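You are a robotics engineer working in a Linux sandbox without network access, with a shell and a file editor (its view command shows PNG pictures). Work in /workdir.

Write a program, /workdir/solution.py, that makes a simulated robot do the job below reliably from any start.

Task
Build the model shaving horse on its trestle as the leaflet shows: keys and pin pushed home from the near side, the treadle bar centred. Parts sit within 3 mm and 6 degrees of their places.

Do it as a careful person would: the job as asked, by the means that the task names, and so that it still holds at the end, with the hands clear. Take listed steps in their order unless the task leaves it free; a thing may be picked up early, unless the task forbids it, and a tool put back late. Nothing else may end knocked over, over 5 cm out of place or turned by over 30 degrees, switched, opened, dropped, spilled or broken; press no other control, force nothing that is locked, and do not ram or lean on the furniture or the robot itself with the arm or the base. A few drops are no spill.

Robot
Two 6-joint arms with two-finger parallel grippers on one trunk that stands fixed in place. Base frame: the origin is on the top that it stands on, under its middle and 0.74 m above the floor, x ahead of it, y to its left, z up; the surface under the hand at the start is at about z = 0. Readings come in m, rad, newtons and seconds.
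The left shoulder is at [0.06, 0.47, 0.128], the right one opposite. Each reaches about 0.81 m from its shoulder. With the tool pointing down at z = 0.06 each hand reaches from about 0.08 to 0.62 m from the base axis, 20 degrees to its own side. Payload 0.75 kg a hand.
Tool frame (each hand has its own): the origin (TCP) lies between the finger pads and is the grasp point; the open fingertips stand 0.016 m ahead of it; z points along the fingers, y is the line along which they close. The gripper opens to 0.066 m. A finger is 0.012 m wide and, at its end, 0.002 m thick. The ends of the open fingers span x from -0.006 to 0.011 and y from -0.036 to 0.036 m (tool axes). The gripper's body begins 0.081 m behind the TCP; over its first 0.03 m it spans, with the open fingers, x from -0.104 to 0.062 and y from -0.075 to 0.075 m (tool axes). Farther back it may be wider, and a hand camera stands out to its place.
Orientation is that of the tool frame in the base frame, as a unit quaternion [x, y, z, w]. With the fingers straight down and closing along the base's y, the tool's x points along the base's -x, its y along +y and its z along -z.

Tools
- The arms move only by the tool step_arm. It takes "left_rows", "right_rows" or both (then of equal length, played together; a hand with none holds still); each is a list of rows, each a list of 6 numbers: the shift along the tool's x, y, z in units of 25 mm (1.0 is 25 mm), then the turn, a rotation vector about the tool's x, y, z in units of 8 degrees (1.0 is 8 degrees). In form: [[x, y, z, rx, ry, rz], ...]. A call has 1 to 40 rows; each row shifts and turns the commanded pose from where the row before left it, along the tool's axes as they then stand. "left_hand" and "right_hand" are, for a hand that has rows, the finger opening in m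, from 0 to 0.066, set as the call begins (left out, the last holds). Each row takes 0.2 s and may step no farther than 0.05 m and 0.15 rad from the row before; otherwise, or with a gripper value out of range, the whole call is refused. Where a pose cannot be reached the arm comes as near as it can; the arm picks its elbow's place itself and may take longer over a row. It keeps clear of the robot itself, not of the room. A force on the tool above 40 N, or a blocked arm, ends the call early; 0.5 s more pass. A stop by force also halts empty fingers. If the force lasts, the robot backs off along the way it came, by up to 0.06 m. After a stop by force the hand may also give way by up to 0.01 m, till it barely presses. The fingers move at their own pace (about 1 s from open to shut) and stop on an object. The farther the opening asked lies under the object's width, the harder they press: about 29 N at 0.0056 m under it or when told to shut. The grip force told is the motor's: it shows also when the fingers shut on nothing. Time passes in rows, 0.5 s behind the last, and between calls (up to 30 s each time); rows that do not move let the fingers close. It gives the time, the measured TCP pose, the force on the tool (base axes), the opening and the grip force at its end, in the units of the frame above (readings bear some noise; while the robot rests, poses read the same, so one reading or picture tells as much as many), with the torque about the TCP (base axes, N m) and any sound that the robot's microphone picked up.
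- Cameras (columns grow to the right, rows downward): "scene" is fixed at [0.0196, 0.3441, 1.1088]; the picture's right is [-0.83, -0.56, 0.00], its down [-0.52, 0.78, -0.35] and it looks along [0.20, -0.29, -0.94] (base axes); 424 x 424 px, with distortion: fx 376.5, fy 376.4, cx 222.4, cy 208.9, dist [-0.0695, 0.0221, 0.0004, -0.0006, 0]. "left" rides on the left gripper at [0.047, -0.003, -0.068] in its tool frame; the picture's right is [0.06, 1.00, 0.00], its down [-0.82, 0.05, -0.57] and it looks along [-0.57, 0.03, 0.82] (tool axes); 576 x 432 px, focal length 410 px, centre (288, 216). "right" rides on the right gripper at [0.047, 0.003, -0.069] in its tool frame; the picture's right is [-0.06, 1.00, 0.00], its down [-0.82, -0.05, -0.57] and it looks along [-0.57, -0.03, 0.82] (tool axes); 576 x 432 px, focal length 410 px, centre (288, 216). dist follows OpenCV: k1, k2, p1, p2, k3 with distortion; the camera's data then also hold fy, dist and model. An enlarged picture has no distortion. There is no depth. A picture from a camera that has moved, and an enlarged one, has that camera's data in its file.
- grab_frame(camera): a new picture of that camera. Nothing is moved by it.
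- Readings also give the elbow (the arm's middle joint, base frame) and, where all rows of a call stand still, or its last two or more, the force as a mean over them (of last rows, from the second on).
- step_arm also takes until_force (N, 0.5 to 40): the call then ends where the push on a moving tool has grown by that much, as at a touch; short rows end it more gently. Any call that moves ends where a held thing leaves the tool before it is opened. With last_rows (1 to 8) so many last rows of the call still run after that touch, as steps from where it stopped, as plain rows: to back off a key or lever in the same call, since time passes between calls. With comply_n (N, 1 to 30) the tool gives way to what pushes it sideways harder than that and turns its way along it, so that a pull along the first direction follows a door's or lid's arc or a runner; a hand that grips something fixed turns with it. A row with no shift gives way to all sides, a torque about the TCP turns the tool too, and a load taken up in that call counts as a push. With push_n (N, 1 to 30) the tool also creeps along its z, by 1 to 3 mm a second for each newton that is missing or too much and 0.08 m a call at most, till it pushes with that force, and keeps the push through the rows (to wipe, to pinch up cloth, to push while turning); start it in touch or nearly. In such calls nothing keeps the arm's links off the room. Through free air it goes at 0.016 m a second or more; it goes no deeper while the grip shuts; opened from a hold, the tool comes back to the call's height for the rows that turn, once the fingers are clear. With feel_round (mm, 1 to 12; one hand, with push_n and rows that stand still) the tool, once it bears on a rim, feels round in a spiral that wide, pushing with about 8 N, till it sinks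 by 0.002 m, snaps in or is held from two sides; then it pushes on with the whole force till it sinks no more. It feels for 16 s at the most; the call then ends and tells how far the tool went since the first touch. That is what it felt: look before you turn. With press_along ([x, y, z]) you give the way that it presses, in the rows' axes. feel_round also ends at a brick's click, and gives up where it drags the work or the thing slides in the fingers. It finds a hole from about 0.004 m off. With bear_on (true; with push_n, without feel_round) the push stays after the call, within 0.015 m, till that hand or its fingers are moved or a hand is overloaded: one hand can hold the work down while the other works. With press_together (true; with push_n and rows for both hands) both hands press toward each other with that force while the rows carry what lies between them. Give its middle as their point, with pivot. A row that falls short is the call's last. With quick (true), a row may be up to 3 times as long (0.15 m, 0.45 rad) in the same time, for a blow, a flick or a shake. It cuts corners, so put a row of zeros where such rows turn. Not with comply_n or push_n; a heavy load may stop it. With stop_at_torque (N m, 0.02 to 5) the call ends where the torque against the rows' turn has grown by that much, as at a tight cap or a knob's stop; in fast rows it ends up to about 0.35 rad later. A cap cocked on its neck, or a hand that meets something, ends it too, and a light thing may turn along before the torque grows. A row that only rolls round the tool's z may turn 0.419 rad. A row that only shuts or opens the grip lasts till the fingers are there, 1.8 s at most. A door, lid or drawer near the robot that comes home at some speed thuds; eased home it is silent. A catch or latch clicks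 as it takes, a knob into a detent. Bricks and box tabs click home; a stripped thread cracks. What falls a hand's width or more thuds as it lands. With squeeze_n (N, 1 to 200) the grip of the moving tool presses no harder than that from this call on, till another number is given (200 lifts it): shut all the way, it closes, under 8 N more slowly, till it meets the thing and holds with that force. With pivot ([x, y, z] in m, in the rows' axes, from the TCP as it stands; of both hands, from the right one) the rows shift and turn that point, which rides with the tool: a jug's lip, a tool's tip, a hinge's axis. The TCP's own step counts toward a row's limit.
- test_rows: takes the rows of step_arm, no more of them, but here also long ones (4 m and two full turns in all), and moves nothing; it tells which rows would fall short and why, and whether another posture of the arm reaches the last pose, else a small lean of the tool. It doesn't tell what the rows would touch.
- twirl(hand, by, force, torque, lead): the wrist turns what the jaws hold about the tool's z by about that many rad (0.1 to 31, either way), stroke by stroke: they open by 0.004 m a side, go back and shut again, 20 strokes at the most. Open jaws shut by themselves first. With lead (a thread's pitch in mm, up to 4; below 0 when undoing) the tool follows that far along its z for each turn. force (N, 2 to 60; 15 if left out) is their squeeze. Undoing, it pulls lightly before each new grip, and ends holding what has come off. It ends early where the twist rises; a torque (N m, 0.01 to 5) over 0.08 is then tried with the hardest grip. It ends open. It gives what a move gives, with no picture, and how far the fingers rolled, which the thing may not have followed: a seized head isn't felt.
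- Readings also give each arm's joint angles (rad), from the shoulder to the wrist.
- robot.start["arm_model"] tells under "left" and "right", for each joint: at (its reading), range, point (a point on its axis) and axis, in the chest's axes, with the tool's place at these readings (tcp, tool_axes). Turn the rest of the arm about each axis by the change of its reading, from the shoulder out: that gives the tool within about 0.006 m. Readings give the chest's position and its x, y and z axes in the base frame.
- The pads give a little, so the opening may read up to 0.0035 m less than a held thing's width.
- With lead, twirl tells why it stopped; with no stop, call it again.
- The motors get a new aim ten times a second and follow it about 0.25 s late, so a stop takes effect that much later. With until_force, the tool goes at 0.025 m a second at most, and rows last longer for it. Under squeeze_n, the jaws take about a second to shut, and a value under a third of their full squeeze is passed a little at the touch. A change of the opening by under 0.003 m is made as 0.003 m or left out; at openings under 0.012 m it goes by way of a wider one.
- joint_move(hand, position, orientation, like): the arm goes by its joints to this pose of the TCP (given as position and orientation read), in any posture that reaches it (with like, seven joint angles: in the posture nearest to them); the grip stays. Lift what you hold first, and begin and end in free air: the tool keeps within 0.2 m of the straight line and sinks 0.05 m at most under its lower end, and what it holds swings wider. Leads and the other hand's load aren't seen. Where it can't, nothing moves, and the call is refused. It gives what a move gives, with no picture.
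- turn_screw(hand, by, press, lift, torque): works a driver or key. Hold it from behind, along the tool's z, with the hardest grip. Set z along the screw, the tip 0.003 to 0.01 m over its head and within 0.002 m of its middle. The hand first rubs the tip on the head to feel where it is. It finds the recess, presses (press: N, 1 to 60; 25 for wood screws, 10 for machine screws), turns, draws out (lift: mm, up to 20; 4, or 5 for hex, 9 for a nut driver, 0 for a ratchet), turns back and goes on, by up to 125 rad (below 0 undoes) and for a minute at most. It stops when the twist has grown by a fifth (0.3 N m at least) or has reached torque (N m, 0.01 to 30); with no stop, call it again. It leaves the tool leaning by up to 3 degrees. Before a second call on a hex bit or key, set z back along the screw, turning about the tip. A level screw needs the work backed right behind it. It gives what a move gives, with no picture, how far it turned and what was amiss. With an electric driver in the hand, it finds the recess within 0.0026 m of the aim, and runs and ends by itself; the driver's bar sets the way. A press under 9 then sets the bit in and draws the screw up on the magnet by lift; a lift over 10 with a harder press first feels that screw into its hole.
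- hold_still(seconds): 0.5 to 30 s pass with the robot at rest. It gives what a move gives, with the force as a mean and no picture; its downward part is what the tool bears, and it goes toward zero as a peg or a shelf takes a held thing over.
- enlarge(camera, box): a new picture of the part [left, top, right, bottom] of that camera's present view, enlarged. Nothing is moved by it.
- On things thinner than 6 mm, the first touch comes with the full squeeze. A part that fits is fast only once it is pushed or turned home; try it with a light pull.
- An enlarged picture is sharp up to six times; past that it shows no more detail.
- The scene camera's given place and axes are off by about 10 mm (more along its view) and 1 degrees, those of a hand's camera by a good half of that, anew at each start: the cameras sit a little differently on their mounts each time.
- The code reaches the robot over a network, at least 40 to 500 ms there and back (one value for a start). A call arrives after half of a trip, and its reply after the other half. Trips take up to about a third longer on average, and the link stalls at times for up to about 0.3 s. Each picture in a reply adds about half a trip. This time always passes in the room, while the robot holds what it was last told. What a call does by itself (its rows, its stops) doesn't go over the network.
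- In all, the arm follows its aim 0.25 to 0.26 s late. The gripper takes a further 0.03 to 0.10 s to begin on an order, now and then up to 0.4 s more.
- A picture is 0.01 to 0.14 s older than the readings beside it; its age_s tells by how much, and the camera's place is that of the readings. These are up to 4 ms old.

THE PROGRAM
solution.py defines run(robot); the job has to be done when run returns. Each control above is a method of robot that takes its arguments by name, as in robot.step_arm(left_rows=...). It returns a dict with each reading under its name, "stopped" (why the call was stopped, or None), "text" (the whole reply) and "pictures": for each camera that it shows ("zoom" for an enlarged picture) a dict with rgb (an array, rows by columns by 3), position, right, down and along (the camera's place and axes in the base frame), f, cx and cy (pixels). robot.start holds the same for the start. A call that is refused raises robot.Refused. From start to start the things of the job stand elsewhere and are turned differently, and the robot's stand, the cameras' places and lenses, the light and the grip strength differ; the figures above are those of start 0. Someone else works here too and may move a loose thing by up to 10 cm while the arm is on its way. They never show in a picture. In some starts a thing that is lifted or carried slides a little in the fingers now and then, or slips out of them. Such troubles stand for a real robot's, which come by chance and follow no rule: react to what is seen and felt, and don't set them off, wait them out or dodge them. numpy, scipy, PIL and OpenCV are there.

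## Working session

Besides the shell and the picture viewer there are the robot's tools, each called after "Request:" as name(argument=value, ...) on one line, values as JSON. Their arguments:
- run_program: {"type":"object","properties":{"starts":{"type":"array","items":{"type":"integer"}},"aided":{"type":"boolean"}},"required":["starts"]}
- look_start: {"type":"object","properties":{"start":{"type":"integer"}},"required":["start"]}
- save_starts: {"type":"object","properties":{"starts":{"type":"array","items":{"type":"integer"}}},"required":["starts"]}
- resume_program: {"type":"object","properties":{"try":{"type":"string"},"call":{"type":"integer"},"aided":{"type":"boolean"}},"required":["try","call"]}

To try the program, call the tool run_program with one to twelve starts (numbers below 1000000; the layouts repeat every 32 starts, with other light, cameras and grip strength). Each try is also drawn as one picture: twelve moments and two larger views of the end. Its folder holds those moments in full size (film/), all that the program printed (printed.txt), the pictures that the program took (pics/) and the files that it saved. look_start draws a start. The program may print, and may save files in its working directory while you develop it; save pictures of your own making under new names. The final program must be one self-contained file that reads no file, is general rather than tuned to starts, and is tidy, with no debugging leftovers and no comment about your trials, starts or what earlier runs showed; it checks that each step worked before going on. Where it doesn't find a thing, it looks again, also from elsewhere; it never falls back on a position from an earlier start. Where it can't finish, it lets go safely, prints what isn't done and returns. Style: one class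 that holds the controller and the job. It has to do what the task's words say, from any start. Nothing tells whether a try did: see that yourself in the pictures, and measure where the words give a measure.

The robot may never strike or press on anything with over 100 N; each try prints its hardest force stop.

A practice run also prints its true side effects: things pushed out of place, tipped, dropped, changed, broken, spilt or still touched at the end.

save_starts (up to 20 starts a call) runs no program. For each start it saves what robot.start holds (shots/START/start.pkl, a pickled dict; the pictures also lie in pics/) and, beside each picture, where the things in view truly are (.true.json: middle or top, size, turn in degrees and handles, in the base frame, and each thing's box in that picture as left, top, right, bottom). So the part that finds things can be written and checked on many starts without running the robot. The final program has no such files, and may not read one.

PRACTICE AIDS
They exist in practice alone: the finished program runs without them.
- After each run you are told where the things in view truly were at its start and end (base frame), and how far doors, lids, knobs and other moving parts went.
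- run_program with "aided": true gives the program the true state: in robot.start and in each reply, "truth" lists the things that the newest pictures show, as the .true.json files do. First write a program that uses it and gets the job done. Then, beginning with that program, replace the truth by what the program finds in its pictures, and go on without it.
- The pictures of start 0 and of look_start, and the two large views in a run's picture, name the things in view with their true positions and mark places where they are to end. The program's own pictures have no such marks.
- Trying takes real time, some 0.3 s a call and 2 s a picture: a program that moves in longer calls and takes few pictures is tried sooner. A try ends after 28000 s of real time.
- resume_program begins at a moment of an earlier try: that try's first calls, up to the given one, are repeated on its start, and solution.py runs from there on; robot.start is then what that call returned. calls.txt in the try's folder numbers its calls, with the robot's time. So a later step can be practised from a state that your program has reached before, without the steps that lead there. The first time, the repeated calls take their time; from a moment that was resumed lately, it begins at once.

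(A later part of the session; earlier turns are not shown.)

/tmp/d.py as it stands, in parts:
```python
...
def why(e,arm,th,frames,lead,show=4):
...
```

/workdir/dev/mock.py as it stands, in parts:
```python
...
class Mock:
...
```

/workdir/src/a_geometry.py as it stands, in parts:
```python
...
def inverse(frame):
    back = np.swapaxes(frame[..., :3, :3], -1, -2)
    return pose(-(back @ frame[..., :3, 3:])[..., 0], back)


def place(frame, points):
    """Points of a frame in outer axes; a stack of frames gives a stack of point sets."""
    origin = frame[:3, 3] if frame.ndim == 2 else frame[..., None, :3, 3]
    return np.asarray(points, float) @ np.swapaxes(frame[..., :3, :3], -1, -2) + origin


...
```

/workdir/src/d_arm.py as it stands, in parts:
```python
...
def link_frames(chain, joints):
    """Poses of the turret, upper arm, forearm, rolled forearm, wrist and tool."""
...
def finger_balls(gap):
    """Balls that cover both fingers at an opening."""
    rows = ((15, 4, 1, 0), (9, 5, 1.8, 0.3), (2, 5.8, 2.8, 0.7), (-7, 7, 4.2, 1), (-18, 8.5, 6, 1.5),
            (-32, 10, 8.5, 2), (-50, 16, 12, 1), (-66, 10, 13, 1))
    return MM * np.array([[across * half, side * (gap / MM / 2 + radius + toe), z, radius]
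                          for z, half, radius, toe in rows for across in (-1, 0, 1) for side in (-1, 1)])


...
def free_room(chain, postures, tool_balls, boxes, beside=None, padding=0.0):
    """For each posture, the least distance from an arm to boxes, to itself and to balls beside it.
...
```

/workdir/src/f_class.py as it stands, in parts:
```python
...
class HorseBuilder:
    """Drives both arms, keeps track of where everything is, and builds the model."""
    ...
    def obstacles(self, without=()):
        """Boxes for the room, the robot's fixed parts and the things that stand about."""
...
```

```bash
cd /workdir; cat solution.py; cat /tmp/p.py /tmp/d.py; cat > /tmp/a.py <<'E'
import sys; sys.path.insert(0,'/workdir/dev')
from core import *
import re
L=pickle.load(open('/workdir/runs/018_start3/lim.pkl','rb'))
print(len(L))
for h,m,Q,t in L:
    r=re.search(r'row (\d+)',t)
    if not r: print(h,m,'all ok',Q[-1].round(2)); continue
    k=int(r.group(1)); why=re.findall(r'\(row \d+: ([^)]*)\)',t)
    print(h,m,k,Q[k-1].round(2),why[0][:60] if why else t[:100])
E
timeout 60 python3 /tmp/a.py | head -90
```

```text
import sys; sys.path.insert(0,'/workdir/dev')
from ex3 import *
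def run(robot):
    e=HorseBuilder(Spy(robot)); out=[]; rng=np.random.default_rng(0)
    for a in e.arms: e.renew_command(a)
    for a in e.arms: e.park(a)
    e.robot.p([j['range'] for j in robot.start['arm_model']['left']['joints']] if 'joints' in robot.start['arm_model']['left'] else robot.start['arm_model']['left'])
    for k in range(260):
        a=e.arms[k%4==3]
        while True:
            q=rng.uniform([-0.3,-0.8,0.5,-1.5,0.4,-2],[1.2,1.0,2.2,1.5,2.0,2]); mode=k%5
            if mode<3: mid=q.copy(); mid[0]=1.1; q[0]=2.0
            elif mode==3: mid=q.copy(); mid[2]=2.0; q[2]=3.1
            else: mid=q.copy(); q[4]=-0.8 if k%2 else 2.5
            if tool_at(a.drawn,q)[2,3]>-0.02 and tool_at(a.drawn,mid)[2,3]>0.0 and min(wrist_radius(q),wrist_radius(mid))>0.07: break
        Q=np.r_[np.linspace(a.joints,mid,13)[1:],np.linspace(mid,q,29)[1:]]
        T=np.r_[a.command[None],tool_at(a.drawn,Q)]; D=inverse(T[:-1])@T[1:]
        rows=np.c_[D[:,:3,3]/0.025,turn_vector(D[:,:3,:3])/(8*DEG)]
        try: r=robot.test_rows(**{a.name+'_rows':rows.tolist()})['text']
        except robot.Refused as x: r='REF '+str(x)
        out.append((a.name,mode,Q,r))
    pickle.dump(out,open('lim.pkl','wb'))
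import sys; sys.path.insert(0,'/workdir/dev')
from ex3 import *
from mock import Mock
def known(n):
    m=Mock(n); e=HorseBuilder(m); e.unexplored=[]; S=truth_solids(m.start['truth']); e.walls=np.array([0.72,0.62])
    for th in e.things:
        c=[s for s in S if s[0] is th.kind]
        if c: th.frame=c[0][1]; S=[s for s in S if s is not c[0]]
    T={t.kind.name:t for t in e.things}
    if T['lever'].frame is None: T['lever'].frame=T['slotted block'].frame@at(60,0,8)
    if T['leaflet'].frame is not None: e.walls[0]=T['leaflet'].frame[0,3]+0.11
    return e
if __name__=='__main__':
  for n in map(int,sys.argv[1:]):
    e=known(n); o=[]; t0=time.time()
    for st in LEAFLET_STEPS:
        th=[t for t in e.things if t.kind is st.kind and t.state=='loose']; th=sorted(th,key=lambda t:t.frame is None)[0]
        fin=e.finishing_grips(th,st)
        s=f"{st.kind.name[:3]}[{fin[0].costs.min():.1f},{fin[1].costs.min():.1f}]".replace('inf','-')
        if th.frame is not None:
            p=e.plan(th,fin); s+=f"{p.arm.name[0]}{p.cost:.0f}"+('' if p.spot is None else f"@{p.spot[0,3]*100:.0f},{p.spot[1,3]*100:.0f}")
        o.append(s); th.frame=e.built[st.on].frame@st.seat; th.state='built'; e.built.append(th)
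    print(n,' '.join(o),f'{time.time()-t0:.0f}s',flush=True)
import sys; sys.path.insert(0,'/tmp')
from p import *
from collections import Counter
def why(e,arm,th,frames,lead,show=4):
    g=grips_on(th.kind.name); tools=(frames[:,None]@g.tools).reshape(-1,4,4); W=np.tile(g.widths,len(frames))
    names=['table','front','left','mast','mast2','clut','clut2','baseL','baseR']+[t.kind.name[:5]+str(i) for t in e.standing([th]) for i,_ in enumerate(t.kind.model.bounds)]
    boxes=e.obstacles([th]); P=e.passes(tools,lead)
    # hand-only collisions first
    ok=np.ones(len(tools),bool); 
    for w in np.unique(W):
        b=np.r_[HAND_BALLS+[0,0,0,.008],finger_balls(opening_for(w))]
        for s in range(4):
            i=np.flatnonzero(ok&(W==w)); ok[i]=(box_distances(boxes,place(P[s][i],b[:,:3]))-b[:,3]).min(-1)>0.0008
    Q=joints_for(arm.chain,P[:,ok]); C=Counter()
    for k,i in enumerate(np.flatnonzero(ok)):
        q=Q[:,k]
        if np.isnan(q).any(): C['far']+=1; continue
        v=[f'j{j}{"-+"[u]}' for j in range(6) for u in (0,1) if ((q[:,j]<JOINT_LIMITS[0,j]+.02).any(),(q[:,j]>JOINT_LIMITS[1,j]-.02).any())[u]]
        if (wrist_radius(q)<0.114).any(): v.append('rad')
        if not v and np.abs(q-q[0]).max()>0.9: v=['jump']
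        if not v:
            b=np.r_[HAND_BALLS,finger_balls(opening_for(W[i]))]
            r=[free_room(arm.chain,q,b,[x],padding=.008).min() for x in boxes]
            v=['OK' if min(r)>0.0008 else 'self' if max(r)<=0.0008 else names[int(np.argmin(r))]]
        C[','.join(v)]+=1
    print('  ',arm.name,th.kind.name,'hand-free',ok.sum(),'of',len(ok),C.most_common(7),'OK',C['OK'])
def upto(n,k):
    e=known(n)
    for i,st in enumerate(LEAFLET_STEPS):
        th=[t for t in e.things if t.kind is st.kind and t.state=='loose']; th=sorted(th,key=lambda t:t.frame is None)[0]
        if i==k: return e,th,st
        th.frame=e.built[st.on].frame@st.seat; th.state='built'; e.built.append(th)
if __name__=='__main__':
  for a in sys.argv[1:]:
    n,k,w=a.split(','); e,th,st=upto(int(n),int(k)); print(a)
    for arm in e.arms:
        if w=='g':
            for goals,way in e.goals(st): why(e,arm,th,goals,-way*(st.gates[0]+STANDOFF))
        elif (arm.side<0)==(th.frame[1,3]>0): why(e,arm,th,th.frame[None],LIFT)
260
left 0 20 [ 1.36  0.51  1.42  1.31  1.71 -1.99] the arm would meet the robot's body; short by 0.009 m and 0.
left 1 20 [ 1.36 -0.74  1.74 -0.97  1.78  0.17] the arm would meet the robot's body; short by 0.003 m and 0.
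left 2 20 [ 1.36 -0.04  0.55 -1.13  1.47  0.59] the arm would meet the robot's body; short by 0.005 m and 0.
right 3 35 [ 0.62 -0.11  2.9   1.44  1.5   0.6 ] the arm would meet the robot's body; short by 0.013 m and 0.
left 4 34 [ 0.73 -0.1   0.73  0.66  2.23 -0.76] joint 5 at its end (1 is at the shoulder
left 0 20 [ 1.36 -0.19  1.17  1.17  0.76  0.49] the arm would meet the robot's body; short by 0.007 m and 0.
left 1 20 [ 1.36  0.7   1.84 -0.78  1.8  -1.77] the arm would meet the robot's body; short by 0.006 m and 0.
right 2 20 [ 1.36 -0.53  1.27  0.89  0.77 -1.79] the arm would meet the robot's body; short by 0.007 m and 0.
left 3 24 [ 1.12  0.03  2.47 -0.01  1.25  1.14] the arm would meet the robot's body; short by 0.014 m and 0.
left 4 all ok [ 0.32  0.52  1.71  1.3  -0.8   0.92]
left 0 20 [1.36 0.94 0.53 1.09 1.97 1.83] the arm would meet the robot's body; short by 0.01 m and 0.0
right 1 20 [1.36 0.86 0.95 0.12 1.11 1.72] the arm would meet the robot's body; short by 0.011 m and 0.
left 2 20 [ 1.36  0.52  1.54 -1.41  1.55 -1.94] the arm would meet the robot's body; short by 0.009 m and 0.
left 3 31 [ 0.84  0.12  2.75 -1.3   1.75 -1.73] the arm would meet the robot's body; short by 0.004 m and 0.
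left 4 36 [ 0.22 -0.03  2.14  0.19  2.26 -1.03] joint 5 at its end (1 is at the shoulder
right 0 20 [ 1.36  0.21  0.99 -0.26  1.71  0.51] the arm would meet the robot's body; short by 0.008 m and 0.
left 1 20 [ 1.36 -0.14  1.44  0.28  1.76 -1.42] the arm would meet the robot's body; short by 0.007 m and 0.
left 2 20 [1.36 0.84 0.57 0.97 1.06 1.32] the arm would meet the robot's body; short by 0.012 m and 0.
left 3 29 [-0.29 -0.14  2.67  0.46  0.84  0.81] the arm would meet the robot's body; short by 0.016 m and 0.
right 4 all ok [ 1.12 -0.57  1.97 -1.32 -0.8  -0.28]
left 0 20 [ 1.36  0.12  1.09  1.48  0.91 -1.27] the arm would meet the robot's body; short by 0.009 m and 0.
left 1 16 [1.23 0.66 1.64 1.38 1.88 0.99] the arm would meet the robot's body; short by 0.009 m and 0.
left 2 20 [ 1.36 -0.64  2.17  0.21  0.41  1.09] the arm would meet the robot's body; short by 0.005 m and 0.
right 3 30 [ 1.01  0.05  2.71  0.8   1.86 -1.49] the arm would meet the robot's body; short by 0.004 m and 0.
left 4 34 [-0.19 -0.67  1.98  0.4   2.22 -1.35] joint 5 at its end (1 is at the shoulder
left 0 20 [ 1.36 -0.23  1.71 -0.12  1.21  1.16] the arm would meet the robot's body; short by 0.007 m and 0.
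left 1 20 [1.36 0.24 0.84 0.92 1.18 1.95] the arm would meet the robot's body; short by 0.01 m and 0.0
right 2 20 [ 1.36  0.84  0.61  1.    1.01 -0.7 ] the arm would meet the robot's body; short by 0.012 m and 0.
left 3 29 [ 0.24 -0.05  2.67 -1.16  1.05 -2.  ] the arm would meet the robot's body; short by 0.016 m and 0.
left 4 all ok [ 0.82  0.73  0.74  0.61 -0.8   1.93]
left 0 20 [ 1.36 -0.04  2.17  1.42  1.21  1.01] the arm would meet the robot's body; short by 0.008 m and 0.
right 1 20 [1.36 0.06 1.97 0.6  0.87 1.07] the arm would meet the robot's body; short by 0.007 m and 0.
left 2 20 [1.36 0.26 0.71 1.3  1.49 1.3 ] the arm would meet the robot's body; short by 0.008 m and 0.
left 3 29 [ 0.83 -0.01  2.67 -1.12  1.56 -0.88] the arm would meet the robot's body; short by 0.003 m and 0.
left 4 28 [-0.01  0.75  1.46 -0.05  2.22 -1.66] joint 5 at its end (1 is at the shoulder
right 0 20 [ 1.36 -0.21  0.8   0.52  0.98 -0.68] the arm would meet the robot's body; short by 0.008 m and 0.
left 1 20 [ 1.36 -0.44  1.37 -1.43  0.66  1.53] the arm would meet the robot's body; short by 0.007 m and 0.
left 2 20 [1.36 0.2  0.88 0.17 0.42 0.85] the arm would meet the robot's body; short by 0.009 m and 0.
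left 3 30 [ 0.48 -0.03  2.71 -0.92  1.91 -1.35] the arm would meet the robot's body; short by 0.009 m and 0.
right 4 all ok [ 0.98  0.68  1.17 -0.1  -0.8   0.72]
left 0 16 [ 1.23  0.56  1.68  1.24  1.72 -1.28] the arm would meet the robot's body; short by 0.012 m and 0.
left 1 20 [1.36 0.26 2.13 0.65 1.97 0.3 ] the arm would meet the robot's body; short by 0.004 m and 0.
left 2 13 [ 1.13  0.71  1.82  1.17  1.41 -0.57] the arm would meet the robot's body; short by 0.005 m and 0.
right 3 38 [ 1.1  -0.1   3.02  1.13  1.83 -1.81] the arm would meet the robot's body; short by 0.008 m and 0.
left 4 36 [-0.    0.35  1.84  0.32  2.24 -1.53] joint 5 at its end (1 is at the shoulder
left 0 20 [ 1.36  0.67  0.87 -1.27  1.28 -1.23] the arm would meet the robot's body; short by 0.011 m and 0.
left 1 20 [ 1.36  0.24  1.4  -0.43  1.42  0.7 ] the arm would meet the robot's body; short by 0.008 m and 0.
right 2 20 [ 1.36 -0.1   1.56  0.28  0.94 -0.79] the arm would meet the robot's body; short by 0.008 m and 0.
left 3 32 [-0.28  0.07  2.79  1.41  1.84  1.84] the arm would meet the robot's body; short by 0.008 m and 0.
left 4 all ok [ 0.61  0.13  1.92  0.46 -0.8   1.74]
left 0 20 [ 1.36  0.59  1.35 -0.95  0.87  0.3 ] the arm would meet the robot's body; short by 0.009 m and 0.
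right 1 20 [ 1.36  0.07  2.2   0.83  1.73 -0.96] the arm would meet the robot's body; short by 0.005 m and 0.
left 2 20 [ 1.36 -0.44  1.23  0.04  0.71  1.12] the arm would meet the robot's body; short by 0.004 m and 0.
left 3 26 [ 1.   -0.23  2.55  0.28  1.56 -1.41] the arm would meet the robot's body; short by 0.004 m and 0.
left 4 35 [ 0.12  0.52  1.47  1.2   2.25 -0.37] joint 5 at its end (1 is at the shoulder
right 0 20 [ 1.36 -0.38  1.61 -0.71  1.78 -0.92] the arm would meet the robot's body; short by 0.004 m and 0.
left 1 20 [ 1.36  0.22  1.57  1.19  0.67 -1.4 ] the arm would meet the robot's body; short by 0.01 m and 0.0
left 2 20 [ 1.36  0.05  0.87 -0.43  0.76 -0.87] the arm would meet the robot's body; short by 0.01 m and 0.0
left 3 23 [ 1.09 -0.05  2.43  0.33  1.46  0.64] the arm would meet the robot's body; short by 0.006 m and 0.
right 4 all ok [-0.17  0.25  1.75  0.89 -0.8  -1.48]
left 0 21 [ 1.39 -0.22  2.08 -0.08  1.83 -0.16] the arm would meet the robot's body; short by 0.005 m and 0.
left 1 20 [ 1.36  0.07  1.7  -0.55  1.82 -0.94] the arm would meet the robot's body; short by 0.005 m and 0.
left 2 20 [1.36 0.5  1.65 0.47 1.5  0.35] the arm would meet the robot's body; short by 0.007 m and 0.
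right 3 22 [-0.12 -0.03  2.39 -0.37  1.53 -1.08] the arm would meet the robot's body; short by 0.004 m and 0.
left 4 28 [ 0.82 -0.5   1.67 -0.43  2.23  1.01] joint 5 at its end (1 is at the shoulder
left 0 20 [ 1.36  0.89  0.54 -0.95  0.79  0.93] the arm would meet the robot's body; short by 0.012 m and 0.
left 1 20 [ 1.36  0.04  0.88  0.77  0.59 -1.01] the arm would meet the robot's body; short by 0.009 m and 0.
right 2 20 [ 1.36  0.01  1.99  0.3   1.66 -1.25] the arm would meet the robot's body; short by 0.005 m and 0.
left 3 23 [ 0.17 -0.12  2.43 -0.08  1.72 -1.31] the arm would meet the robot's body; short by 0.01 m and 0.0
left 4 all ok [ 0.98  0.8   0.63 -1.47 -0.8  -0.4 ]
left 0 20 [ 1.36 -0.67  1.83 -0.07  0.61 -0.54] the arm would meet the robot's body; short by 0.006 m and 0.
right 1 20 [ 1.36 -0.36  1.   -0.24  1.94 -0.16] the arm would meet the robot's body; short by 0.005 m and 0.
left 2 20 [ 1.36  0.63  1.06 -0.76  1.56 -0.1 ] the arm would meet the robot's body; short by 0.008 m and 0.
left 3 22 [ 0.83 -0.02  2.39 -0.21  1.74 -1.94] the arm would meet the robot's body; short by 0.01 m and 0.0
left 4 27 [ 0.78 -0.08  1.35 -0.9   2.22 -1.2 ] joint 5 at its end (1 is at the shoulder
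right 0 20 [ 1.36  0.28  1.96 -0.1   1.73  0.1 ] the arm would meet the robot's body; short by 0.004 m and 0.
left 1 20 [ 1.36  0.49  2.05  1.33  1.68 -1.51] the arm would meet the robot's body; short by 0.007 m and 0.
left 2 20 [ 1.36  0.31  0.96 -0.34  0.68  1.05] the arm would meet the robot's body; short by 0.011 m and 0.
left 3 24 [ 0.8   0.22  2.47 -0.24  1.98 -0.34] the arm would meet the robot's body; short by 0.013 m and 0.
right 4 all ok [-0.03  0.61  0.96  0.2  -0.8  -1.2 ]
left 0 20 [ 1.36 -0.21  1.75  1.04  0.92 -1.38] the arm would meet the robot's body; short by 0.008 m and 0.
left 1 20 [1.36 0.85 0.99 0.94 0.54 1.65] the arm would meet the robot's body; short by 0.013 m and 0.
left 2 20 [ 1.36 -0.45  1.    0.29  0.97  0.94] the arm would meet the robot's body; short by 0.004 m and 0.
right 3 27 [ 1.11 -0.17  2.59 -0.6   1.96 -0.54] the arm would meet the robot's body; short by 0.009 m and 0.
left 4 36 [-0.17  0.38  1.72 -0.38  2.25 -0.36] joint 5 at its end (1 is at the shoulder
left 0 20 [ 1.36  0.05  2.19 -1.45  0.99 -0.66] the arm would meet the robot's body; short by 0.008 m and 0.
left 1 20 [ 1.36  0.76  1.25  1.15  1.32 -0.3 ] the arm would meet the robot's body; short by 0.009 m and 0.
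right 2 20 [ 1.36 -0.07  1.89  1.19  0.76 -1.87] the arm would meet the robot's body; short by 0.009 m and 0.
left 3 34 [ 0.85 -0.21  2.86 -1.5   1.41 -0.8 ] the arm would meet the robot's body; short by 0.013 m and 0.Traceback (most recent call last):
  File "/tmp/a.py", line 10, in <module>
    print(h,m,k,Q[k-1].round(2),why[0][:60] if why else t[:100])
    ~~~~~^^^^^^^^^^^^^^^^^^^^^^^^^^^^^^^^^^^^^^^^^^^^^^^^^^^^^^^
BrokenPipeError: [Errno 32] Broken pipe
```

Request:
look_start(start=26)

```text
clock: 0.0
left_position: [0.2794, 0.0785, 0.2789]
left_orientation: [0.001, 1.0, 0.006, -0.003]
left_force: [0.6, 0.6, -1.0]
left_torque: [-0.01, -0.01, 0.04]
left_finger_gap: 0.0661
left_grip_force: 0.1
left_joint angles: [1.059, 0.379, 0.0, 0.873, 0.0, 1.904, 1.058]
left_elbow: [0.1409, 0.325, 0.3851]
right_position: [0.31, -0.171, 0.2435]
right_orientation: [-0.001, 1.0, -0.004, -0.003]
right_force: [-0.2, -0.2, 0.2]
right_torque: [0.01, 0.01, -0.02]
right_finger_gap: 0.0661
right_grip_force: 0.2
right_joint angles: [0.874, 0.113, 0.0, 1.379, 0.0, 1.662, 0.873]
right_elbow: [0.1202, -0.3981, 0.4189]
chest position: [0.0, 0.0002, 0.128]
chest axes: [[1.0, 0.0, 0.0], [0.0, 1.0, 0.0], [0.0, 0.0, 1.0]]
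pictures: runs/019_start26/pics/000_scene.png, runs/019_start26/pics/000_right.png, runs/019_start26/pics/000_left.png
```

```bash
cd /workdir; cat > /tmp/a.py <<'E'
import json
for n in range(32):
    th={}
    for c in ('scene','left','right'):
        d=json.load(open(f'/workdir/shots/{n}/pics/000_{c}.true.json'))
        for t in d['things']: th[t['name']]=t
    o=[]
    for k,t in th.items():
        if 'trestle' in k or 'leaflet' in k: o.append(f"{k[-7:]} {t['centre'][0]:.3f} {t['centre'][1]:.3f} {t['yaw']}")
    print(n,' | '.join(sorted(o,reverse=True)), [k for k in d if k!='things'] if n==0 else '')
print([t for t in th.values() if 'trestle' in t['name']])
E
python3 /tmp/a.py
```

```text
0 trestle 0.340 0.033 -94.0 | leaflet 0.641 -0.135 -92.0 ['time_s']
1 trestle 0.353 0.033 -94.0 | leaflet 0.634 -0.104 -86.0 
2 trestle 0.367 0.035 -90.0 | leaflet 0.635 -0.128 -90.0 
3 trestle 0.342 0.025 -84.0 | leaflet 0.637 -0.144 -91.0 
4 trestle 0.352 0.024 -99.0 | leaflet 0.638 -0.165 -90.0 
5 trestle 0.317 -0.015 -90.0 | leaflet 0.585 -0.201 -90.0 
6 trestle 0.402 0.037 -90.0 | leaflet 0.647 -0.104 -90.0 
7 trestle 0.339 0.032 -90.0 | leaflet 0.635 -0.111 -89.0 
8 trestle 0.319 0.040 -90.0 | leaflet 0.556 -0.205 -90.0 
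9 trestle 0.327 0.025 -81.0 | leaflet 0.641 -0.179 -87.0 
10 trestle 0.357 0.039 -92.0 | leaflet 0.636 -0.184 -94.0 
11 trestle 0.403 0.052 -89.0 | leaflet 0.608 -0.136 -97.0 
12 trestle 0.361 0.032 -90.0 | leaflet 0.616 -0.116 -89.0 
13 trestle 0.336 -0.009 -95.0 | leaflet 0.581 -0.116 -91.0 
14 trestle 0.386 -0.013 -87.0 | leaflet 0.629 -0.231 -90.0 
15 trestle 0.339 0.026 -89.0 | leaflet 0.643 -0.176 -89.0 
16 trestle 0.241 0.021 -89.0 | leaflet 0.512 -0.232 -82.0 
17 trestle 0.359 -0.027 -100.0 | leaflet 0.588 -0.189 -87.0 
18 trestle 0.370 0.039 -88.0 | leaflet 0.622 -0.117 -92.0 
19 trestle 0.412 0.046 -95.0 | leaflet 0.624 -0.130 -94.0 
20 trestle 0.276 -0.027 -91.0 | leaflet 0.585 -0.210 -93.0 
21 trestle 0.358 -0.024 -100.0 | leaflet 0.599 -0.223 -94.0 
22 trestle 0.359 0.023 -88.0 | leaflet 0.641 -0.155 -92.0 
23 trestle 0.389 0.025 -86.0 | leaflet 0.651 -0.143 -90.0 
24 trestle 0.290 0.052 -93.0 | leaflet 0.534 -0.243 -87.0 
25 trestle 0.288 0.026 105.0 | leaflet 0.541 -0.208 -89.0 
26 trestle 0.363 -0.010 81.0 | leaflet 0.580 -0.267 -89.0 
27 trestle 0.298 0.024 -87.0 | leaflet 0.529 -0.075 -92.0 
28 trestle 0.321 -0.028 -89.0 | leaflet 0.593 -0.203 -89.0 
29 trestle 0.328 0.026 -96.0 
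30 trestle 0.309 -0.029 -88.0 | leaflet 0.566 -0.207 -86.0 
31 trestle 0.421 0.038 79.0 | leaflet 0.647 -0.174 -90.0 
[{'name': 'model trestle', 'centre': [0.421, 0.038, 0.064], 'size': [0.41, 0.13, 0.128], 'yaw': 79.0, 'tilt': 0, 'foot_top_z': [0.0, 0.128], 'box': [231, 45, 576, 243]}]
```

View /workdir/runs/019_start26/pics/000_scene.png

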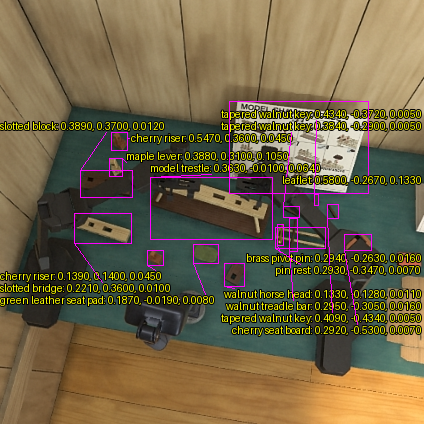

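```bash
cd /workdir; ls runs/019_start26/ runs/019_start26/pics; cat runs/019_start26/pics/000_scene.json | head -c 1500; ls runs/017_start57 runs/017_start63
```

```text
runs/019_start26/:
pics

runs/019_start26/pics:
000_left.json
000_left.png
000_right.json
000_right.png
000_scene.json
000_scene.png
{"position": [-0.225, -0.121, 1.4484], "right": [0.1626, -0.9867, 0.0], "down": [-0.9173, -0.1512, -0.3682], "along": [0.3633, 0.0599, -0.9297], "f": 446.0, "cx": 222.4, "cy": 208.9, "fy": 445.9, "dist": [-0.0695, 0.0221, 0.0004, -0.0006, 0], "model": "radial", "age_s": 0.132}runs/017_start57:
calls.txt
film
film.png
log.txt
pics
printed.txt
solution.py
survey.pkl

runs/017_start63:
calls.txt
film
film.png
log.txt
pics
printed.txt
solution.py
survey.pkl
```

```bash
cd /workdir; cat > /tmp/a.py <<'E'
import sys; sys.path.insert(0,'/workdir/dev')
from core import *
from mock import Mock
import re
L=pickle.load(open('/workdir/runs/018_start3/lim.pkl','rb'))
e=HorseBuilder(Mock(3)); e.unexplored=[]
balls=np.r_[HAND_BALLS,finger_balls(0.066)]
for h,m,Q,t in L:
    r=re.search(r'row (\d+)',t)
    k=int(r.group(1)) if r else 40
    a=e.arms[HANDS.index(h)]; q=Q[k-1]
    if not r or 'body' not in t.split('(row')[1][:80] or q[0]>1.33: continue
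    F=link_frames(a.drawn,q); B=inverse(a.drawn.base)
    c=place(F[5],balls[:,:3]); cb=place(B,c)
    rad=np.hypot(cb[:,0],cb[:,1])-balls[:,3]; i=rad.argmin()
    up=place(F[1],np.array([[0,0,z] for z in np.arange(0,0.3,0.02)]))
    du=(cdist(c,up)-balls[:,3:]); 
    tcp=place(B,F[5][:3,3]); w=place(B,F[4][:3,3])
    dm=(np.hypot(c[:,0],c[:,1])-balls[:,3]).min()
    print(h[0],m,k,q.round(2),'rad %.3f z %.3f ball %d'%(rad[i],cb[i,2],i),'up %.3f@%d'%(du.min(),du.min(0).argmin()),'mast %.2f'%dm,'room %.3f'%free_room(a.drawn,q,balls,e.obstacles()[1:]),'tcp',tcp.round(2))
E
timeout 60 python3 /tmp/a.py | head -70
```

```text
r 3 35 [ 0.62 -0.11  2.9   1.44  1.5   0.6 ] rad 0.083 z -0.069 ball 10 up 0.091@0 mast 0.22 room -0.013 tcp [-0.03  0.22  0.  ]
l 3 24 [ 1.12  0.03  2.47 -0.01  1.25  1.14] rad 0.099 z -0.100 ball 19 up 0.116@0 mast 0.27 room -0.008 tcp [ 0.06 -0.12 -0.11]
l 3 31 [ 0.84  0.12  2.75 -1.3   1.75 -1.73] rad 0.053 z 0.008 ball 10 up 0.052@1 mast 0.39 room 0.002 tcp [0.22 0.04 0.02]
l 3 29 [-0.29 -0.14  2.67  0.46  0.84  0.81] rad 0.094 z -0.045 ball 6 up 0.102@0 mast 0.48 room -0.053 tcp [ 0.17 -0.02 -0.13]
l 1 16 [1.23 0.66 1.64 1.38 1.88 0.99] rad 0.346 z 0.018 ball 6 up 0.262@12 mast 0.01 room -0.013 tcp [-0.05 -0.43  0.01]
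r 3 30 [ 1.01  0.05  2.71  0.8   1.86 -1.49] rad 0.066 z 0.011 ball 8 up 0.066@1 mast 0.22 room 0.015 tcp [-0.09  0.11  0.02]
l 3 29 [ 0.24 -0.05  2.67 -1.16  1.05 -2.  ] rad 0.084 z -0.025 ball 11 up 0.085@0 mast 0.48 room -0.059 tcp [ 0.22  0.11 -0.08]
l 3 29 [ 0.83 -0.01  2.67 -1.12  1.56 -0.88] rad 0.106 z -0.057 ball 10 up 0.109@2 mast 0.38 room -0.004 tcp [ 0.21  0.03 -0.01]
l 3 30 [ 0.48 -0.03  2.71 -0.92  1.91 -1.35] rad 0.042 z -0.005 ball 10 up 0.042@0 mast 0.43 room -0.045 tcp [0.12 0.11 0.04]
l 0 16 [ 1.23  0.56  1.68  1.24  1.72 -1.28] rad 0.367 z -0.010 ball 8 up 0.278@13 mast 0.02 room -0.001 tcp [-0.05 -0.42  0.  ]
l 2 13 [ 1.13  0.71  1.82  1.17  1.41 -0.57] rad 0.339 z -0.080 ball 8 up 0.311@8 mast 0.05 room -0.013 tcp [-0.01 -0.41 -0.13]
r 3 38 [ 1.1  -0.1   3.02  1.13  1.83 -1.81] rad 0.048 z 0.021 ball 13 up 0.050@1 mast 0.27 room 0.001 tcp [-0.15  0.08  0.04]
l 3 32 [-0.28  0.07  2.79  1.41  1.84  1.84] rad 0.052 z 0.030 ball 11 up 0.050@2 mast 0.37 room -0.006 tcp [ 0.17 -0.15  0.05]
l 3 26 [ 1.   -0.23  2.55  0.28  1.56 -1.41] rad 0.071 z 0.025 ball 54 up 0.073@0 mast 0.23 room -0.010 tcp [-0.   -0.1  -0.04]
l 3 23 [ 1.09 -0.05  2.43  0.33  1.46  0.64] rad 0.107 z -0.061 ball 19 up 0.113@0 mast 0.23 room 0.017 tcp [ 0.   -0.15 -0.06]
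r 3 22 [-0.12 -0.03  2.39 -0.37  1.53 -1.08] rad 0.114 z -0.044 ball 15 up 0.118@0 mast 0.50 room -0.001 tcp [ 0.12 -0.09 -0.05]
l 3 23 [ 0.17 -0.12  2.43 -0.08  1.72 -1.31] rad 0.057 z -0.008 ball 16 up 0.057@0 mast 0.40 room 0.012 tcp [ 0.09  0.   -0.02]
l 3 22 [ 0.83 -0.02  2.39 -0.21  1.74 -1.94] rad 0.087 z -0.004 ball 14 up 0.087@0 mast 0.29 room 0.001 tcp [ 0.1  -0.05 -0.02]
l 3 24 [ 0.8   0.22  2.47 -0.24  1.98 -0.34] rad 0.039 z 0.007 ball 14 up 0.036@1 mast 0.35 room 0.016 tcp [ 0.07 -0.01  0.  ]
r 3 27 [ 1.11 -0.17  2.59 -0.6   1.96 -0.54] rad 0.055 z 0.064 ball 6 up 0.063@1 mast 0.32 room 0.008 tcp [ 0.11 -0.01  0.04]
l 3 34 [ 0.85 -0.21  2.86 -1.5   1.41 -0.8 ] rad 0.091 z -0.053 ball 10 up 0.102@0 mast 0.40 room -0.004 tcp [0.24 0.03 0.01]
l 3 24 [ 1.11  0.19  2.47 -0.49  1.62  1.05] rad 0.116 z -0.012 ball 8 up 0.117@1 mast 0.30 room -0.001 tcp [ 0.13 -0.04 -0.05]
l 3 34 [ 0.73 -0.14  2.86  0.98  1.77 -1.57] rad 0.061 z 0.009 ball 8 up 0.061@0 mast 0.26 room 0.019 tcp [-0.09 -0.14  0.02]
r 3 30 [ 0.79  0.21  2.71  1.03  1.07 -0.43] rad 0.100 z -0.108 ball 0 up 0.139@0 mast 0.24 room 0.000 tcp [-0.02  0.19 -0.13]
l 3 28 [0.47 0.09 2.63 0.98 1.09 1.38] rad 0.096 z -0.066 ball 11 up 0.112@0 mast 0.28 room -0.011 tcp [ 0.07 -0.2  -0.11]
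l 3 29 [-0.04  0.09  2.67  1.    1.15  0.22] rad 0.102 z -0.058 ball 6 up 0.115@0 mast 0.36 room -0.001 tcp [ 0.14 -0.15 -0.1 ]
l 3 35 [ 0.52 -0.13  2.9  -1.45  0.66  0.16] rad 0.091 z -0.088 ball 0 up 0.102@0 mast 0.39 room 0.001 tcp [ 0.21  0.02 -0.13]
l 1 19 [ 1.33  0.62  2.07  1.21  1.69 -0.71] rad 0.270 z -0.045 ball 8 up 0.247@6 mast 0.05 room -0.022 tcp [-0.11 -0.32 -0.07]
r 3 29 [ 0.16 -0.13  2.67 -0.55  1.25  0.61] rad 0.084 z -0.010 ball 8 up 0.084@0 mast 0.47 room 0.005 tcp [ 0.11 -0.08 -0.09]
l 3 28 [0.84 0.16 2.63 0.63 0.73 1.71] rad 0.099 z -0.075 ball 11 up 0.120@0 mast 0.28 room -0.014 tcp [ 0.05 -0.17 -0.17]
l 0 19 [ 1.33  0.59  1.95  1.08  1.62 -0.61] rad 0.292 z -0.039 ball 8 up 0.265@7 mast 0.04 room -0.013 tcp [-0.1  -0.34 -0.08]
l 3 26 [ 0.64  0.19  2.55  0.7   1.9  -0.41] rad 0.090 z -0.007 ball 55 up 0.090@0 mast 0.29 room -0.012 tcp [-0.01 -0.14  0.01]
l 3 31 [-0.13  0.07  2.75  1.28  1.76  1.88] rad 0.050 z 0.026 ball 11 up 0.049@2 mast 0.34 room 0.018 tcp [ 0.13 -0.17  0.03]
r 3 33 [ 1.09 -0.22  2.82 -1.41  1.52 -1.57] rad 0.056 z 0.000 ball 11 up 0.056@0 mast 0.36 room -0.005 tcp [0.23 0.02 0.02]
l 3 30 [-0.12 -0.12  2.71  0.46  0.94 -1.01] rad 0.092 z -0.053 ball 8 up 0.104@0 mast 0.42 room 0.002 tcp [ 0.13 -0.06 -0.13]
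l 3 23 [ 0.5   0.04  2.43 -0.14  1.41 -1.97] rad 0.098 z -0.072 ball 14 up 0.113@0 mast 0.34 room 0.007 tcp [ 0.12 -0.04 -0.08]
l 3 34 [ 0.4  -0.15  2.86 -1.41  1.92 -1.16] rad 0.056 z -0.007 ball 10 up 0.056@0 mast 0.46 room -0.072 tcp [0.15 0.14 0.08]
r 3 33 [-0.03 -0.2   2.82 -1.13  1.    0.6 ] rad 0.109 z -0.073 ball 6 up 0.114@0 mast 0.51 room -0.012 tcp [ 0.13 -0.16 -0.09]
l 3 29 [-0.13 -0.04  2.67  0.    0.8  -0.7 ] rad 0.104 z -0.091 ball 54 up 0.122@0 mast 0.46 room -0.011 tcp [ 0.14  0.02 -0.15]
l 3 30 [ 0.61  0.15  2.71  0.92  1.59 -0.81] rad 0.094 z 0.007 ball 8 up 0.092@1 mast 0.27 room -0.001 tcp [-0.03 -0.17 -0.03]
l 3 28 [-0.    0.24  2.63 -0.5   0.81 -1.61] rad 0.103 z -0.083 ball 10 up 0.127@0 mast 0.43 room -0.015 tcp [ 0.12  0.07 -0.18]
r 3 29 [-0.06  0.04  2.67  0.62  0.98 -1.25] rad 0.104 z -0.071 ball 8 up 0.123@0 mast 0.39 room 0.007 tcp [ 0.13  0.09 -0.13]
l 3 32 [-0.18 -0.22  2.79 -1.32  1.87 -0.88] rad 0.080 z 0.086 ball 0 up 0.085@0 mast 0.53 room -0.144 tcp [0.05 0.2  0.08]
l 3 27 [-0.   -0.17  2.59  0.22  1.   -1.84] rad 0.095 z -0.014 ball 0 up 0.096@0 mast 0.41 room 0.015 tcp [ 0.15 -0.04 -0.11]
l 3 29 [-0.16 -0.18  2.67  0.73  1.42  0.02] rad 0.079 z -0.020 ball 6 up 0.081@0 mast 0.37 room -0.010 tcp [ 0.11 -0.12 -0.04]
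r 3 28 [ 0.37 -0.01  2.63  0.63  1.76 -0.18] rad 0.066 z -0.001 ball 54 up 0.066@0 mast 0.31 room -0.001 tcp [ 0.    0.13 -0.01]
l 3 27 [ 0.58 -0.02  2.59  0.61  1.98  0.23] rad 0.063 z 0.050 ball 55 up 0.064@2 mast 0.30 room 0.000 tcp [-0.02 -0.11  0.03]
l 3 38 [-0.23 -0.05  3.02  1.21  1.91 -0.47] rad 0.050 z 0.016 ball 13 up 0.051@1 mast 0.30 room -0.001 tcp [ 0.06 -0.17  0.06]
l 3 24 [ 0.28 -0.07  2.47 -0.52  1.62  0.12] rad 0.109 z -0.009 ball 54 up 0.109@0 mast 0.46 room -0.017 tcp [ 0.13  0.07 -0.03]
r 3 30 [ 0.29 -0.16  2.71  1.08  1.8   0.7 ] rad 0.074 z 0.060 ball 0 up 0.081@2 mast 0.27 room -0.018 tcp [0.03 0.19 0.04]
l 3 29 [-0.23  0.01  2.67  0.65  1.04 -0.05] rad 0.098 z -0.073 ball 6 up 0.119@0 mast 0.42 room -0.005 tcp [ 0.14 -0.07 -0.12]
l 3 25 [ 0.85 -0.15  2.51  0.34  1.92 -1.43] rad 0.064 z 0.060 ball 42 up 0.069@2 mast 0.25 room 0.015 tcp [-0.01 -0.08  0.02]
l 3 24 [-0.08  0.03  2.47  0.37  1.48 -0.43] rad 0.107 z -0.093 ball 19 up 0.117@1 mast 0.41 room 0.010 tcp [ 0.12 -0.06 -0.07]
r 3 27 [ 0.36  0.07  2.59  0.56  1.03 -1.86] rad 0.107 z -0.034 ball 6 up 0.112@0 mast 0.33 room -0.017 tcp [ 0.1   0.13 -0.13]
l 3 23 [ 0.56 -0.18  2.43 -0.02  1.72 -0.59] rad 0.067 z -0.012 ball 18 up 0.068@0 mast 0.35 room 0.004 tcp [ 0.08 -0.04 -0.02]
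l 3 34 [ 0.42 -0.18  2.86  1.18  0.81 -2.  ] rad 0.106 z 0.007 ball 13 up 0.106@0 mast 0.29 room -0.013 tcp [ 0.08 -0.18 -0.11]
l 3 28 [ 0.35  0.17  2.63 -0.66  1.18  1.36] rad 0.099 z -0.070 ball 8 up 0.119@0 mast 0.46 room -0.019 tcp [ 0.13  0.07 -0.12]
```

```bash
cd /workdir
sed -i 's/^JOINT_LIMITS = .*/JOINT_LIMITS = np.array([[-1.08, -1.0, 0.4, -2.6, 0.25, -2.95], [1.315, 1.16, 2.8, 2.6, 2.16, 2.95]])/; s/^STANDOFF, LIFT = .*/STANDOFF, LIFT = 0.016, 0.045 * Z/' src/d_arm.py
export OMP_NUM_THREADS=1; (timeout 550 python3 /tmp/p.py $(seq 0 15) > /tmp/p0.txt &  timeout 550 python3 /tmp/p.py $(seq 16 31) > /tmp/p1.txt; wait); cat /tmp/p0.txt /tmp/p1.txt
```

```text
0 ris[0.2,0.8]l0 ris[0.2,0.6]l1 bri[0.3,0.7]l1 key[1.1,-]r5@20,10 key[1.1,-]r5@22,-2 lev[0.4,0.7]l1 pin[0.9,1.8]r5@18,-6 tre[-,-]linf hea[0.4,0.5]r1 key[1.4,-]r6@20,10 sea[-,1.1]r2 pad[-,0.6]linf 6s
1 ris[0.2,0.9]l0 ris[0.2,0.6]l1 bri[0.3,0.7]l1 key[1.1,-]r5@24,2 key[1.1,-]r5@24,2 lev[0.4,0.8]l1 pin[0.9,1.4]linf tre[-,-]linf hea[0.4,0.5]r3@44,-26 key[1.4,-] sea[-,1.1]r2 pad[-,0.6]linf 5s
2 ris[0.2,1.1]l0 ris[0.2,0.6]l1 bri[0.3,0.7]l1 key[1.1,-]r5@26,-6 key[1.1,-]r5@26,-6 lev[0.4,0.8]l1 pin[0.9,1.2]r2 tre[-,-]linf hea[0.4,0.6]r2 key[1.4,-] sea[-,1.1]r2 pad[-,0.6]r2 4s
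3 ris[0.2,0.8]l0 ris[0.2,0.6]l0 bri[0.3,0.6]l1 key[1.1,-]r5@24,-2 key[1.1,-]r5@20,-6 lev[0.4,0.8]l1 pin[1.1,1.2]r5@18,-22 tre[1.1,-]linf hea[0.4,0.5]r3@46,-26 key[1.4,-]r5@24,-6 sea[-,1.1]r2 pad[-,0.6]l5@22,-2 7s
4 ris[0.2,0.8]l2 ris[0.2,0.6]l0 bri[0.3,0.6]l1 key[1.1,-]r5@24,6 key[1.1,-]r5@24,2 lev[0.4,0.6]l1 pin[0.9,1.6]linf tre[-,-]linf hea[0.4,0.5]l1 key[1.4,-]linf sea[-,1.1]r2 pad[-,0.6]l5@22,-2 5s
5 ris[0.2,0.6]l1 ris[0.2,0.4]l0 bri[0.3,0.5]l2 key[1.1,-]r5@18,2 key[1.2,-]r6@18,-2 lev[0.4,0.6]l1 pin[1.4,1.7]r2 tre[1.6,-]linf hea[0.4,0.4]r1 key[1.6,-]linf sea[-,1.1]r2 pad[-,0.6]l5@14,-10 4s
6 ris[0.2,1.3]l0 ris[0.2,0.8]l0 bri[0.3,0.7]l1 key[1.1,-]r5@26,-2 key[1.1,-]r5@28,-2 lev[0.5,0.9]l1 pin[0.8,0.9]r1 tre[2.0,-]linf hea[0.4,0.6]r3@26,-6 key[1.3,-]r5@26,-10 sea[-,1.1]r2 pad[-,0.5]l4@24,-6 7s
7 ris[0.2,0.8]l0 ris[0.2,0.6]l1 bri[0.3,0.7]l1 key[1.1,-]r5@20,2 key[1.1,-]r5@22,2 lev[0.4,0.7]l1 pin[1.0,1.6]r2 tre[-,-]linf hea[0.4,0.5]r3@42,-46 key[1.4,-]r5@18,-2 sea[-,1.1]r2 pad[-,0.6]r2 6s
8 ris[0.2,0.8]l0 ris[0.2,0.6]l0 bri[0.3,0.6]l1 key[1.1,-]r5@18,-6 key[1.1,-]r5@18,-6 lev[0.3,0.7]l1 pin[1.2,-]r5@16,-6 tre[0.9,-]linf hea[0.4,0.5]l2 key[1.3,-] sea[-,1.1]r2 pad[-,0.6]l7@16,14 4s
9 ris[0.2,0.8]l0 ris[0.2,0.6]l0 bri[0.3,0.5]l1 key[1.1,-]r5@20,-10 key[1.2,-]linf lev[0.4,0.7]l1 pin[1.3,1.4]r5@44,-42 tre[0.8,-]linf hea[0.4,0.5]l3@54,46 key[1.3,-]r5@22,-2 sea[-,1.1]r2 pad[-,0.6]l5@20,-10 6s
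10 ris[0.2,1.1]l1 ris[0.2,0.6]l0 bri[0.3,0.7]l1 key[1.1,-]r5@24,-6 key[1.1,-] lev[0.4,0.8]l1 pin[0.9,1.3]r2 tre[-,-]linf hea[0.4,0.6]r2 key[1.4,-] sea[-,1.1]r2 pad[-,0.6]l5@22,-2 3s
11 ris[0.2,1.9]l0 ris[0.2,0.8]l0 bri[0.3,1.2]l1 key[1.1,-]r5@28,2 key[1.1,-]r5@28,-2 lev[0.4,1.4]l1 pin[0.8,1.0]r2 tre[2.0,-]linf hea[0.4,0.7]r4@24,-2 key[1.3,-]r5@26,-6 sea[-,1.1]r2 pad[-,0.6]l4@28,-2 7s
12 ris[0.2,0.9]l0 ris[0.2,0.6]l1 bri[0.3,0.7]l1 key[1.1,-]r5@24,2 key[1.1,-]r5@22,6 lev[0.4,0.8]l1 pin[0.9,1.2]r5@40,-46 tre[-,-]linf hea[0.4,0.5]r2 key[1.4,-]linf sea[-,1.1]r2 pad[-,0.6]l5@22,-6 6s
13 ris[0.2,0.6]l1 ris[0.2,0.4]l0 bri[0.3,0.5]l1 key[1.1,-]r5@20,10 key[1.1,-]r5@20,6 lev[0.4,0.6]l1 pin[1.0,1.6]r2 tre[-,-]linf hea[0.4,0.5]r4@44,-46 key[1.5,-]r5@18,-6 sea[-,1.1]r2 pad[-,0.6]l5@20,6 5s
14 ris[0.2,0.8]l0 ris[0.2,0.5]l0 bri[0.3,0.5]l1 key[1.1,-]r5@24,6 key[1.2,-]linf lev[0.6,0.7]l1 pin[0.9,0.9]r1 tre[-,-]linf hea[0.5,0.5]r4@44,-30 key[1.9,-] sea[-,1.1]r2 pad[-,0.5]r2 5s
15 ris[0.2,0.8]l0 ris[0.2,0.6]l1 bri[0.3,0.6]l1 key[1.1,-]r5@22,-2 key[1.1,-]r5@20,10 lev[0.4,0.7]l1 pin[1.0,1.5]linf tre[1.4,-]linf hea[0.4,0.5]r4@44,-38 key[1.4,-] sea[-,1.1]r2 pad[-,0.6]l5@20,-2 5s
16 ris[0.2,0.8]l0 ris[0.3,0.6]l1 bri[0.4,0.6]l1 key[1.2,-]linf key[1.3,-]r5@36,2 lev[0.3,0.7]l1 pin[-,-]linf tre[0.7,-]linf hea[0.5,0.6]r1 key[1.6,-]r5@38,2 sea[-,1.2]linf pad[-,0.6]linf 5s
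17 ris[0.2,0.6]l0 ris[0.2,0.4]l0 bri[0.3,0.5]l1 key[1.1,-]r5@22,6 key[1.2,-]r5@26,6 lev[0.6,0.6]l1 pin[0.9,1.1]r2 tre[-,-]linf hea[0.5,0.4]r3@40,-38 key[2.0,-]r6@24,6 sea[-,1.1]r2 pad[-,0.5]l5@24,6 6s
18 ris[0.2,1.2]l1 ris[0.2,0.6]l0 bri[0.3,0.7]l1 key[1.1,-]r5@26,-2 key[1.1,-]r4@26,-6 lev[0.4,0.8]l1 pin[0.9,1.1]r2 tre[-,-]linf hea[0.4,0.6]r4@22,-6 key[1.4,-]r5@22,-10 sea[-,1.1]r2 pad[-,0.6]l5@22,-6 7s
19 ris[0.2,1.7]l1 ris[0.2,0.8]linf bri[0.3,1.1]l1 key[1.1,-]r5@26,6 key[1.1,-]r5@28,-2 lev[0.6,1.1]l1 pin[0.7,1.0]r1 tre[1.5,-]linf hea[0.4,0.7]r4@26,-6 key[1.3,-]r5@26,-2 sea[2.5,1.1]r2 pad[1.4,0.5]l3 7s
20 ris[0.2,0.5]l1 ris[0.2,0.3]l1 bri[0.4,0.5]l1 key[1.2,-]r5@40,-2 key[1.3,-]r5@42,2 lev[0.4,0.4]l1 pin[-,-]linf tre[1.5,-]linf hea[0.4,0.4]r4@34,-38 key[-,-]linf sea[-,1.1]r3 pad[-,0.6]l4@42,-2 5s
21 ris[0.2,0.6]l0 ris[0.2,0.4]l0 bri[0.3,0.5]l1 key[1.1,-]r5@24,14 key[1.2,-]r5@26,6 lev[0.6,0.6]l1 pin[0.9,1.2]linf tre[-,-]linf hea[0.5,0.4]r4@42,-30 key[2.0,-]r6@22,-2 sea[-,1.1]r2 pad[-,0.5]r2 5s
22 ris[0.2,0.8]l1 ris[0.2,0.6]l0 bri[0.3,0.7]l1 key[1.1,-]r5@24,6 key[1.1,-]r5@24,6 lev[0.4,0.8]l1 pin[0.9,1.2]r2 tre[-,-]linf hea[0.4,0.5]l1 key[1.4,-]r5@22,-10 sea[-,1.1]r2 pad[-,0.6]l5@20,-6 5s
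23 ris[0.2,1.2]l0 ris[0.2,0.7]l0 bri[0.3,0.7]l1 key[1.1,-]r5@24,10 key[1.1,-]r5@22,10 lev[0.4,0.9]l1 pin[0.8,0.9]r1 tre[-,-]linf hea[0.4,0.6]l1 key[1.4,-]r5@22,-10 sea[-,1.1]r2 pad[-,0.5]l4@26,-2 5s
24 ris[0.2,0.9]l1 ris[0.2,0.6]l0 bri[0.3,0.6]l1 key[1.1,-]r5@44,2 key[1.2,-]linf lev[0.3,0.6]l0 pin[1.4,-]r6@42,2 tre[0.8,-]linf hea[0.4,0.6]r2 key[1.3,-] sea[-,1.1]linf pad[-,0.6]linf 4s
25 ris[0.6,0.2]linf ris[0.4,0.2]r2 bri[0.4,0.3]l2 key[-,1.1]r2 key[-,1.1]r2 lev[0.4,0.4]l1 pin[0.8,-]r5@16,-10 tre[1.0,-]linf hea[0.4,0.4]r5@28,-46 key[-,1.7]r2 sea[1.1,-]linf pad[0.6,-]l2 4s
26 ris[0.8,0.2]l2 ris[0.6,0.2]l2@26,2 bri[0.6,0.3]l2 key[-,1.1]r2 key[-,1.1]r2 lev[0.8,0.4]l2@26,6 pin[-,0.9]r1 tre[-,-]linf hea[0.5,0.4]r4@38,-34 key[-,1.6]r2 sea[1.1,-]r5@24,10 pad[0.5,-]l2 8s
27 ris[0.2,0.7]linf ris[0.2,0.4]l1 bri[0.3,0.5]l1 key[1.1,-]r6@18,-6 key[1.2,-]r6@16,2 lev[0.3,0.6]l0 pin[1.5,-]linf tre[-,-]linf hea[0.4,0.5]r3@36,-34 key[1.3,-]r6@16,-6 sea[-,1.1]r2 pad[-,0.6]l6@12,-6 6s
28 ris[0.2,0.6]l1 ris[0.2,0.4]l0 bri[0.3,0.4]linf key[1.1,-]r6@20,-10 key[1.2,-]r6@20,-10 lev[0.4,0.6]l1 pin[1.4,1.4]r2 tre[-,-]linf hea[0.4,0.4]linf key[1.7,-]linf sea[-,1.1]r2 pad[-,0.5]r2 4s
29 ris[0.2,0.8]l1 ris[0.2,0.6]l0 bri[0.3,0.5]l1 key[1.1,-]r5@22,2 key[1.1,-]r5@22,2 lev[0.4,0.6]l1 pin[1.0,-]linf tre[-,-]linf hea[0.4,0.5]r1 key[1.4,-]r5@22,2 sea[-,1.1]r2 pad[-,0.6]r2 5s
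30 ris[0.2,0.6]l0 ris[0.2,0.4]l0 bri[0.3,0.4]l1 key[1.2,-]r6@20,-10 key[1.2,-]linf lev[0.4,0.5]l1 pin[1.5,1.6]r2 tre[1.5,-]linf hea[0.4,0.4]linf key[1.8,-]r6@18,-10 sea[-,1.1]r2 pad[-,0.6]linf 5s
31 ris[0.8,0.2]l2 ris[0.5,0.2]l2 bri[0.6,0.4]l2 key[-,1.1]r2 key[2.5,1.3]r2 lev[0.8,0.7]l3@32,10 pin[-,-]linf tre[1.0,-]linf hea[0.5,0.5]r3@36,-26 key[-,-] sea[1.1,-]r5@24,14 pad[0.5,-]l1 6s
```

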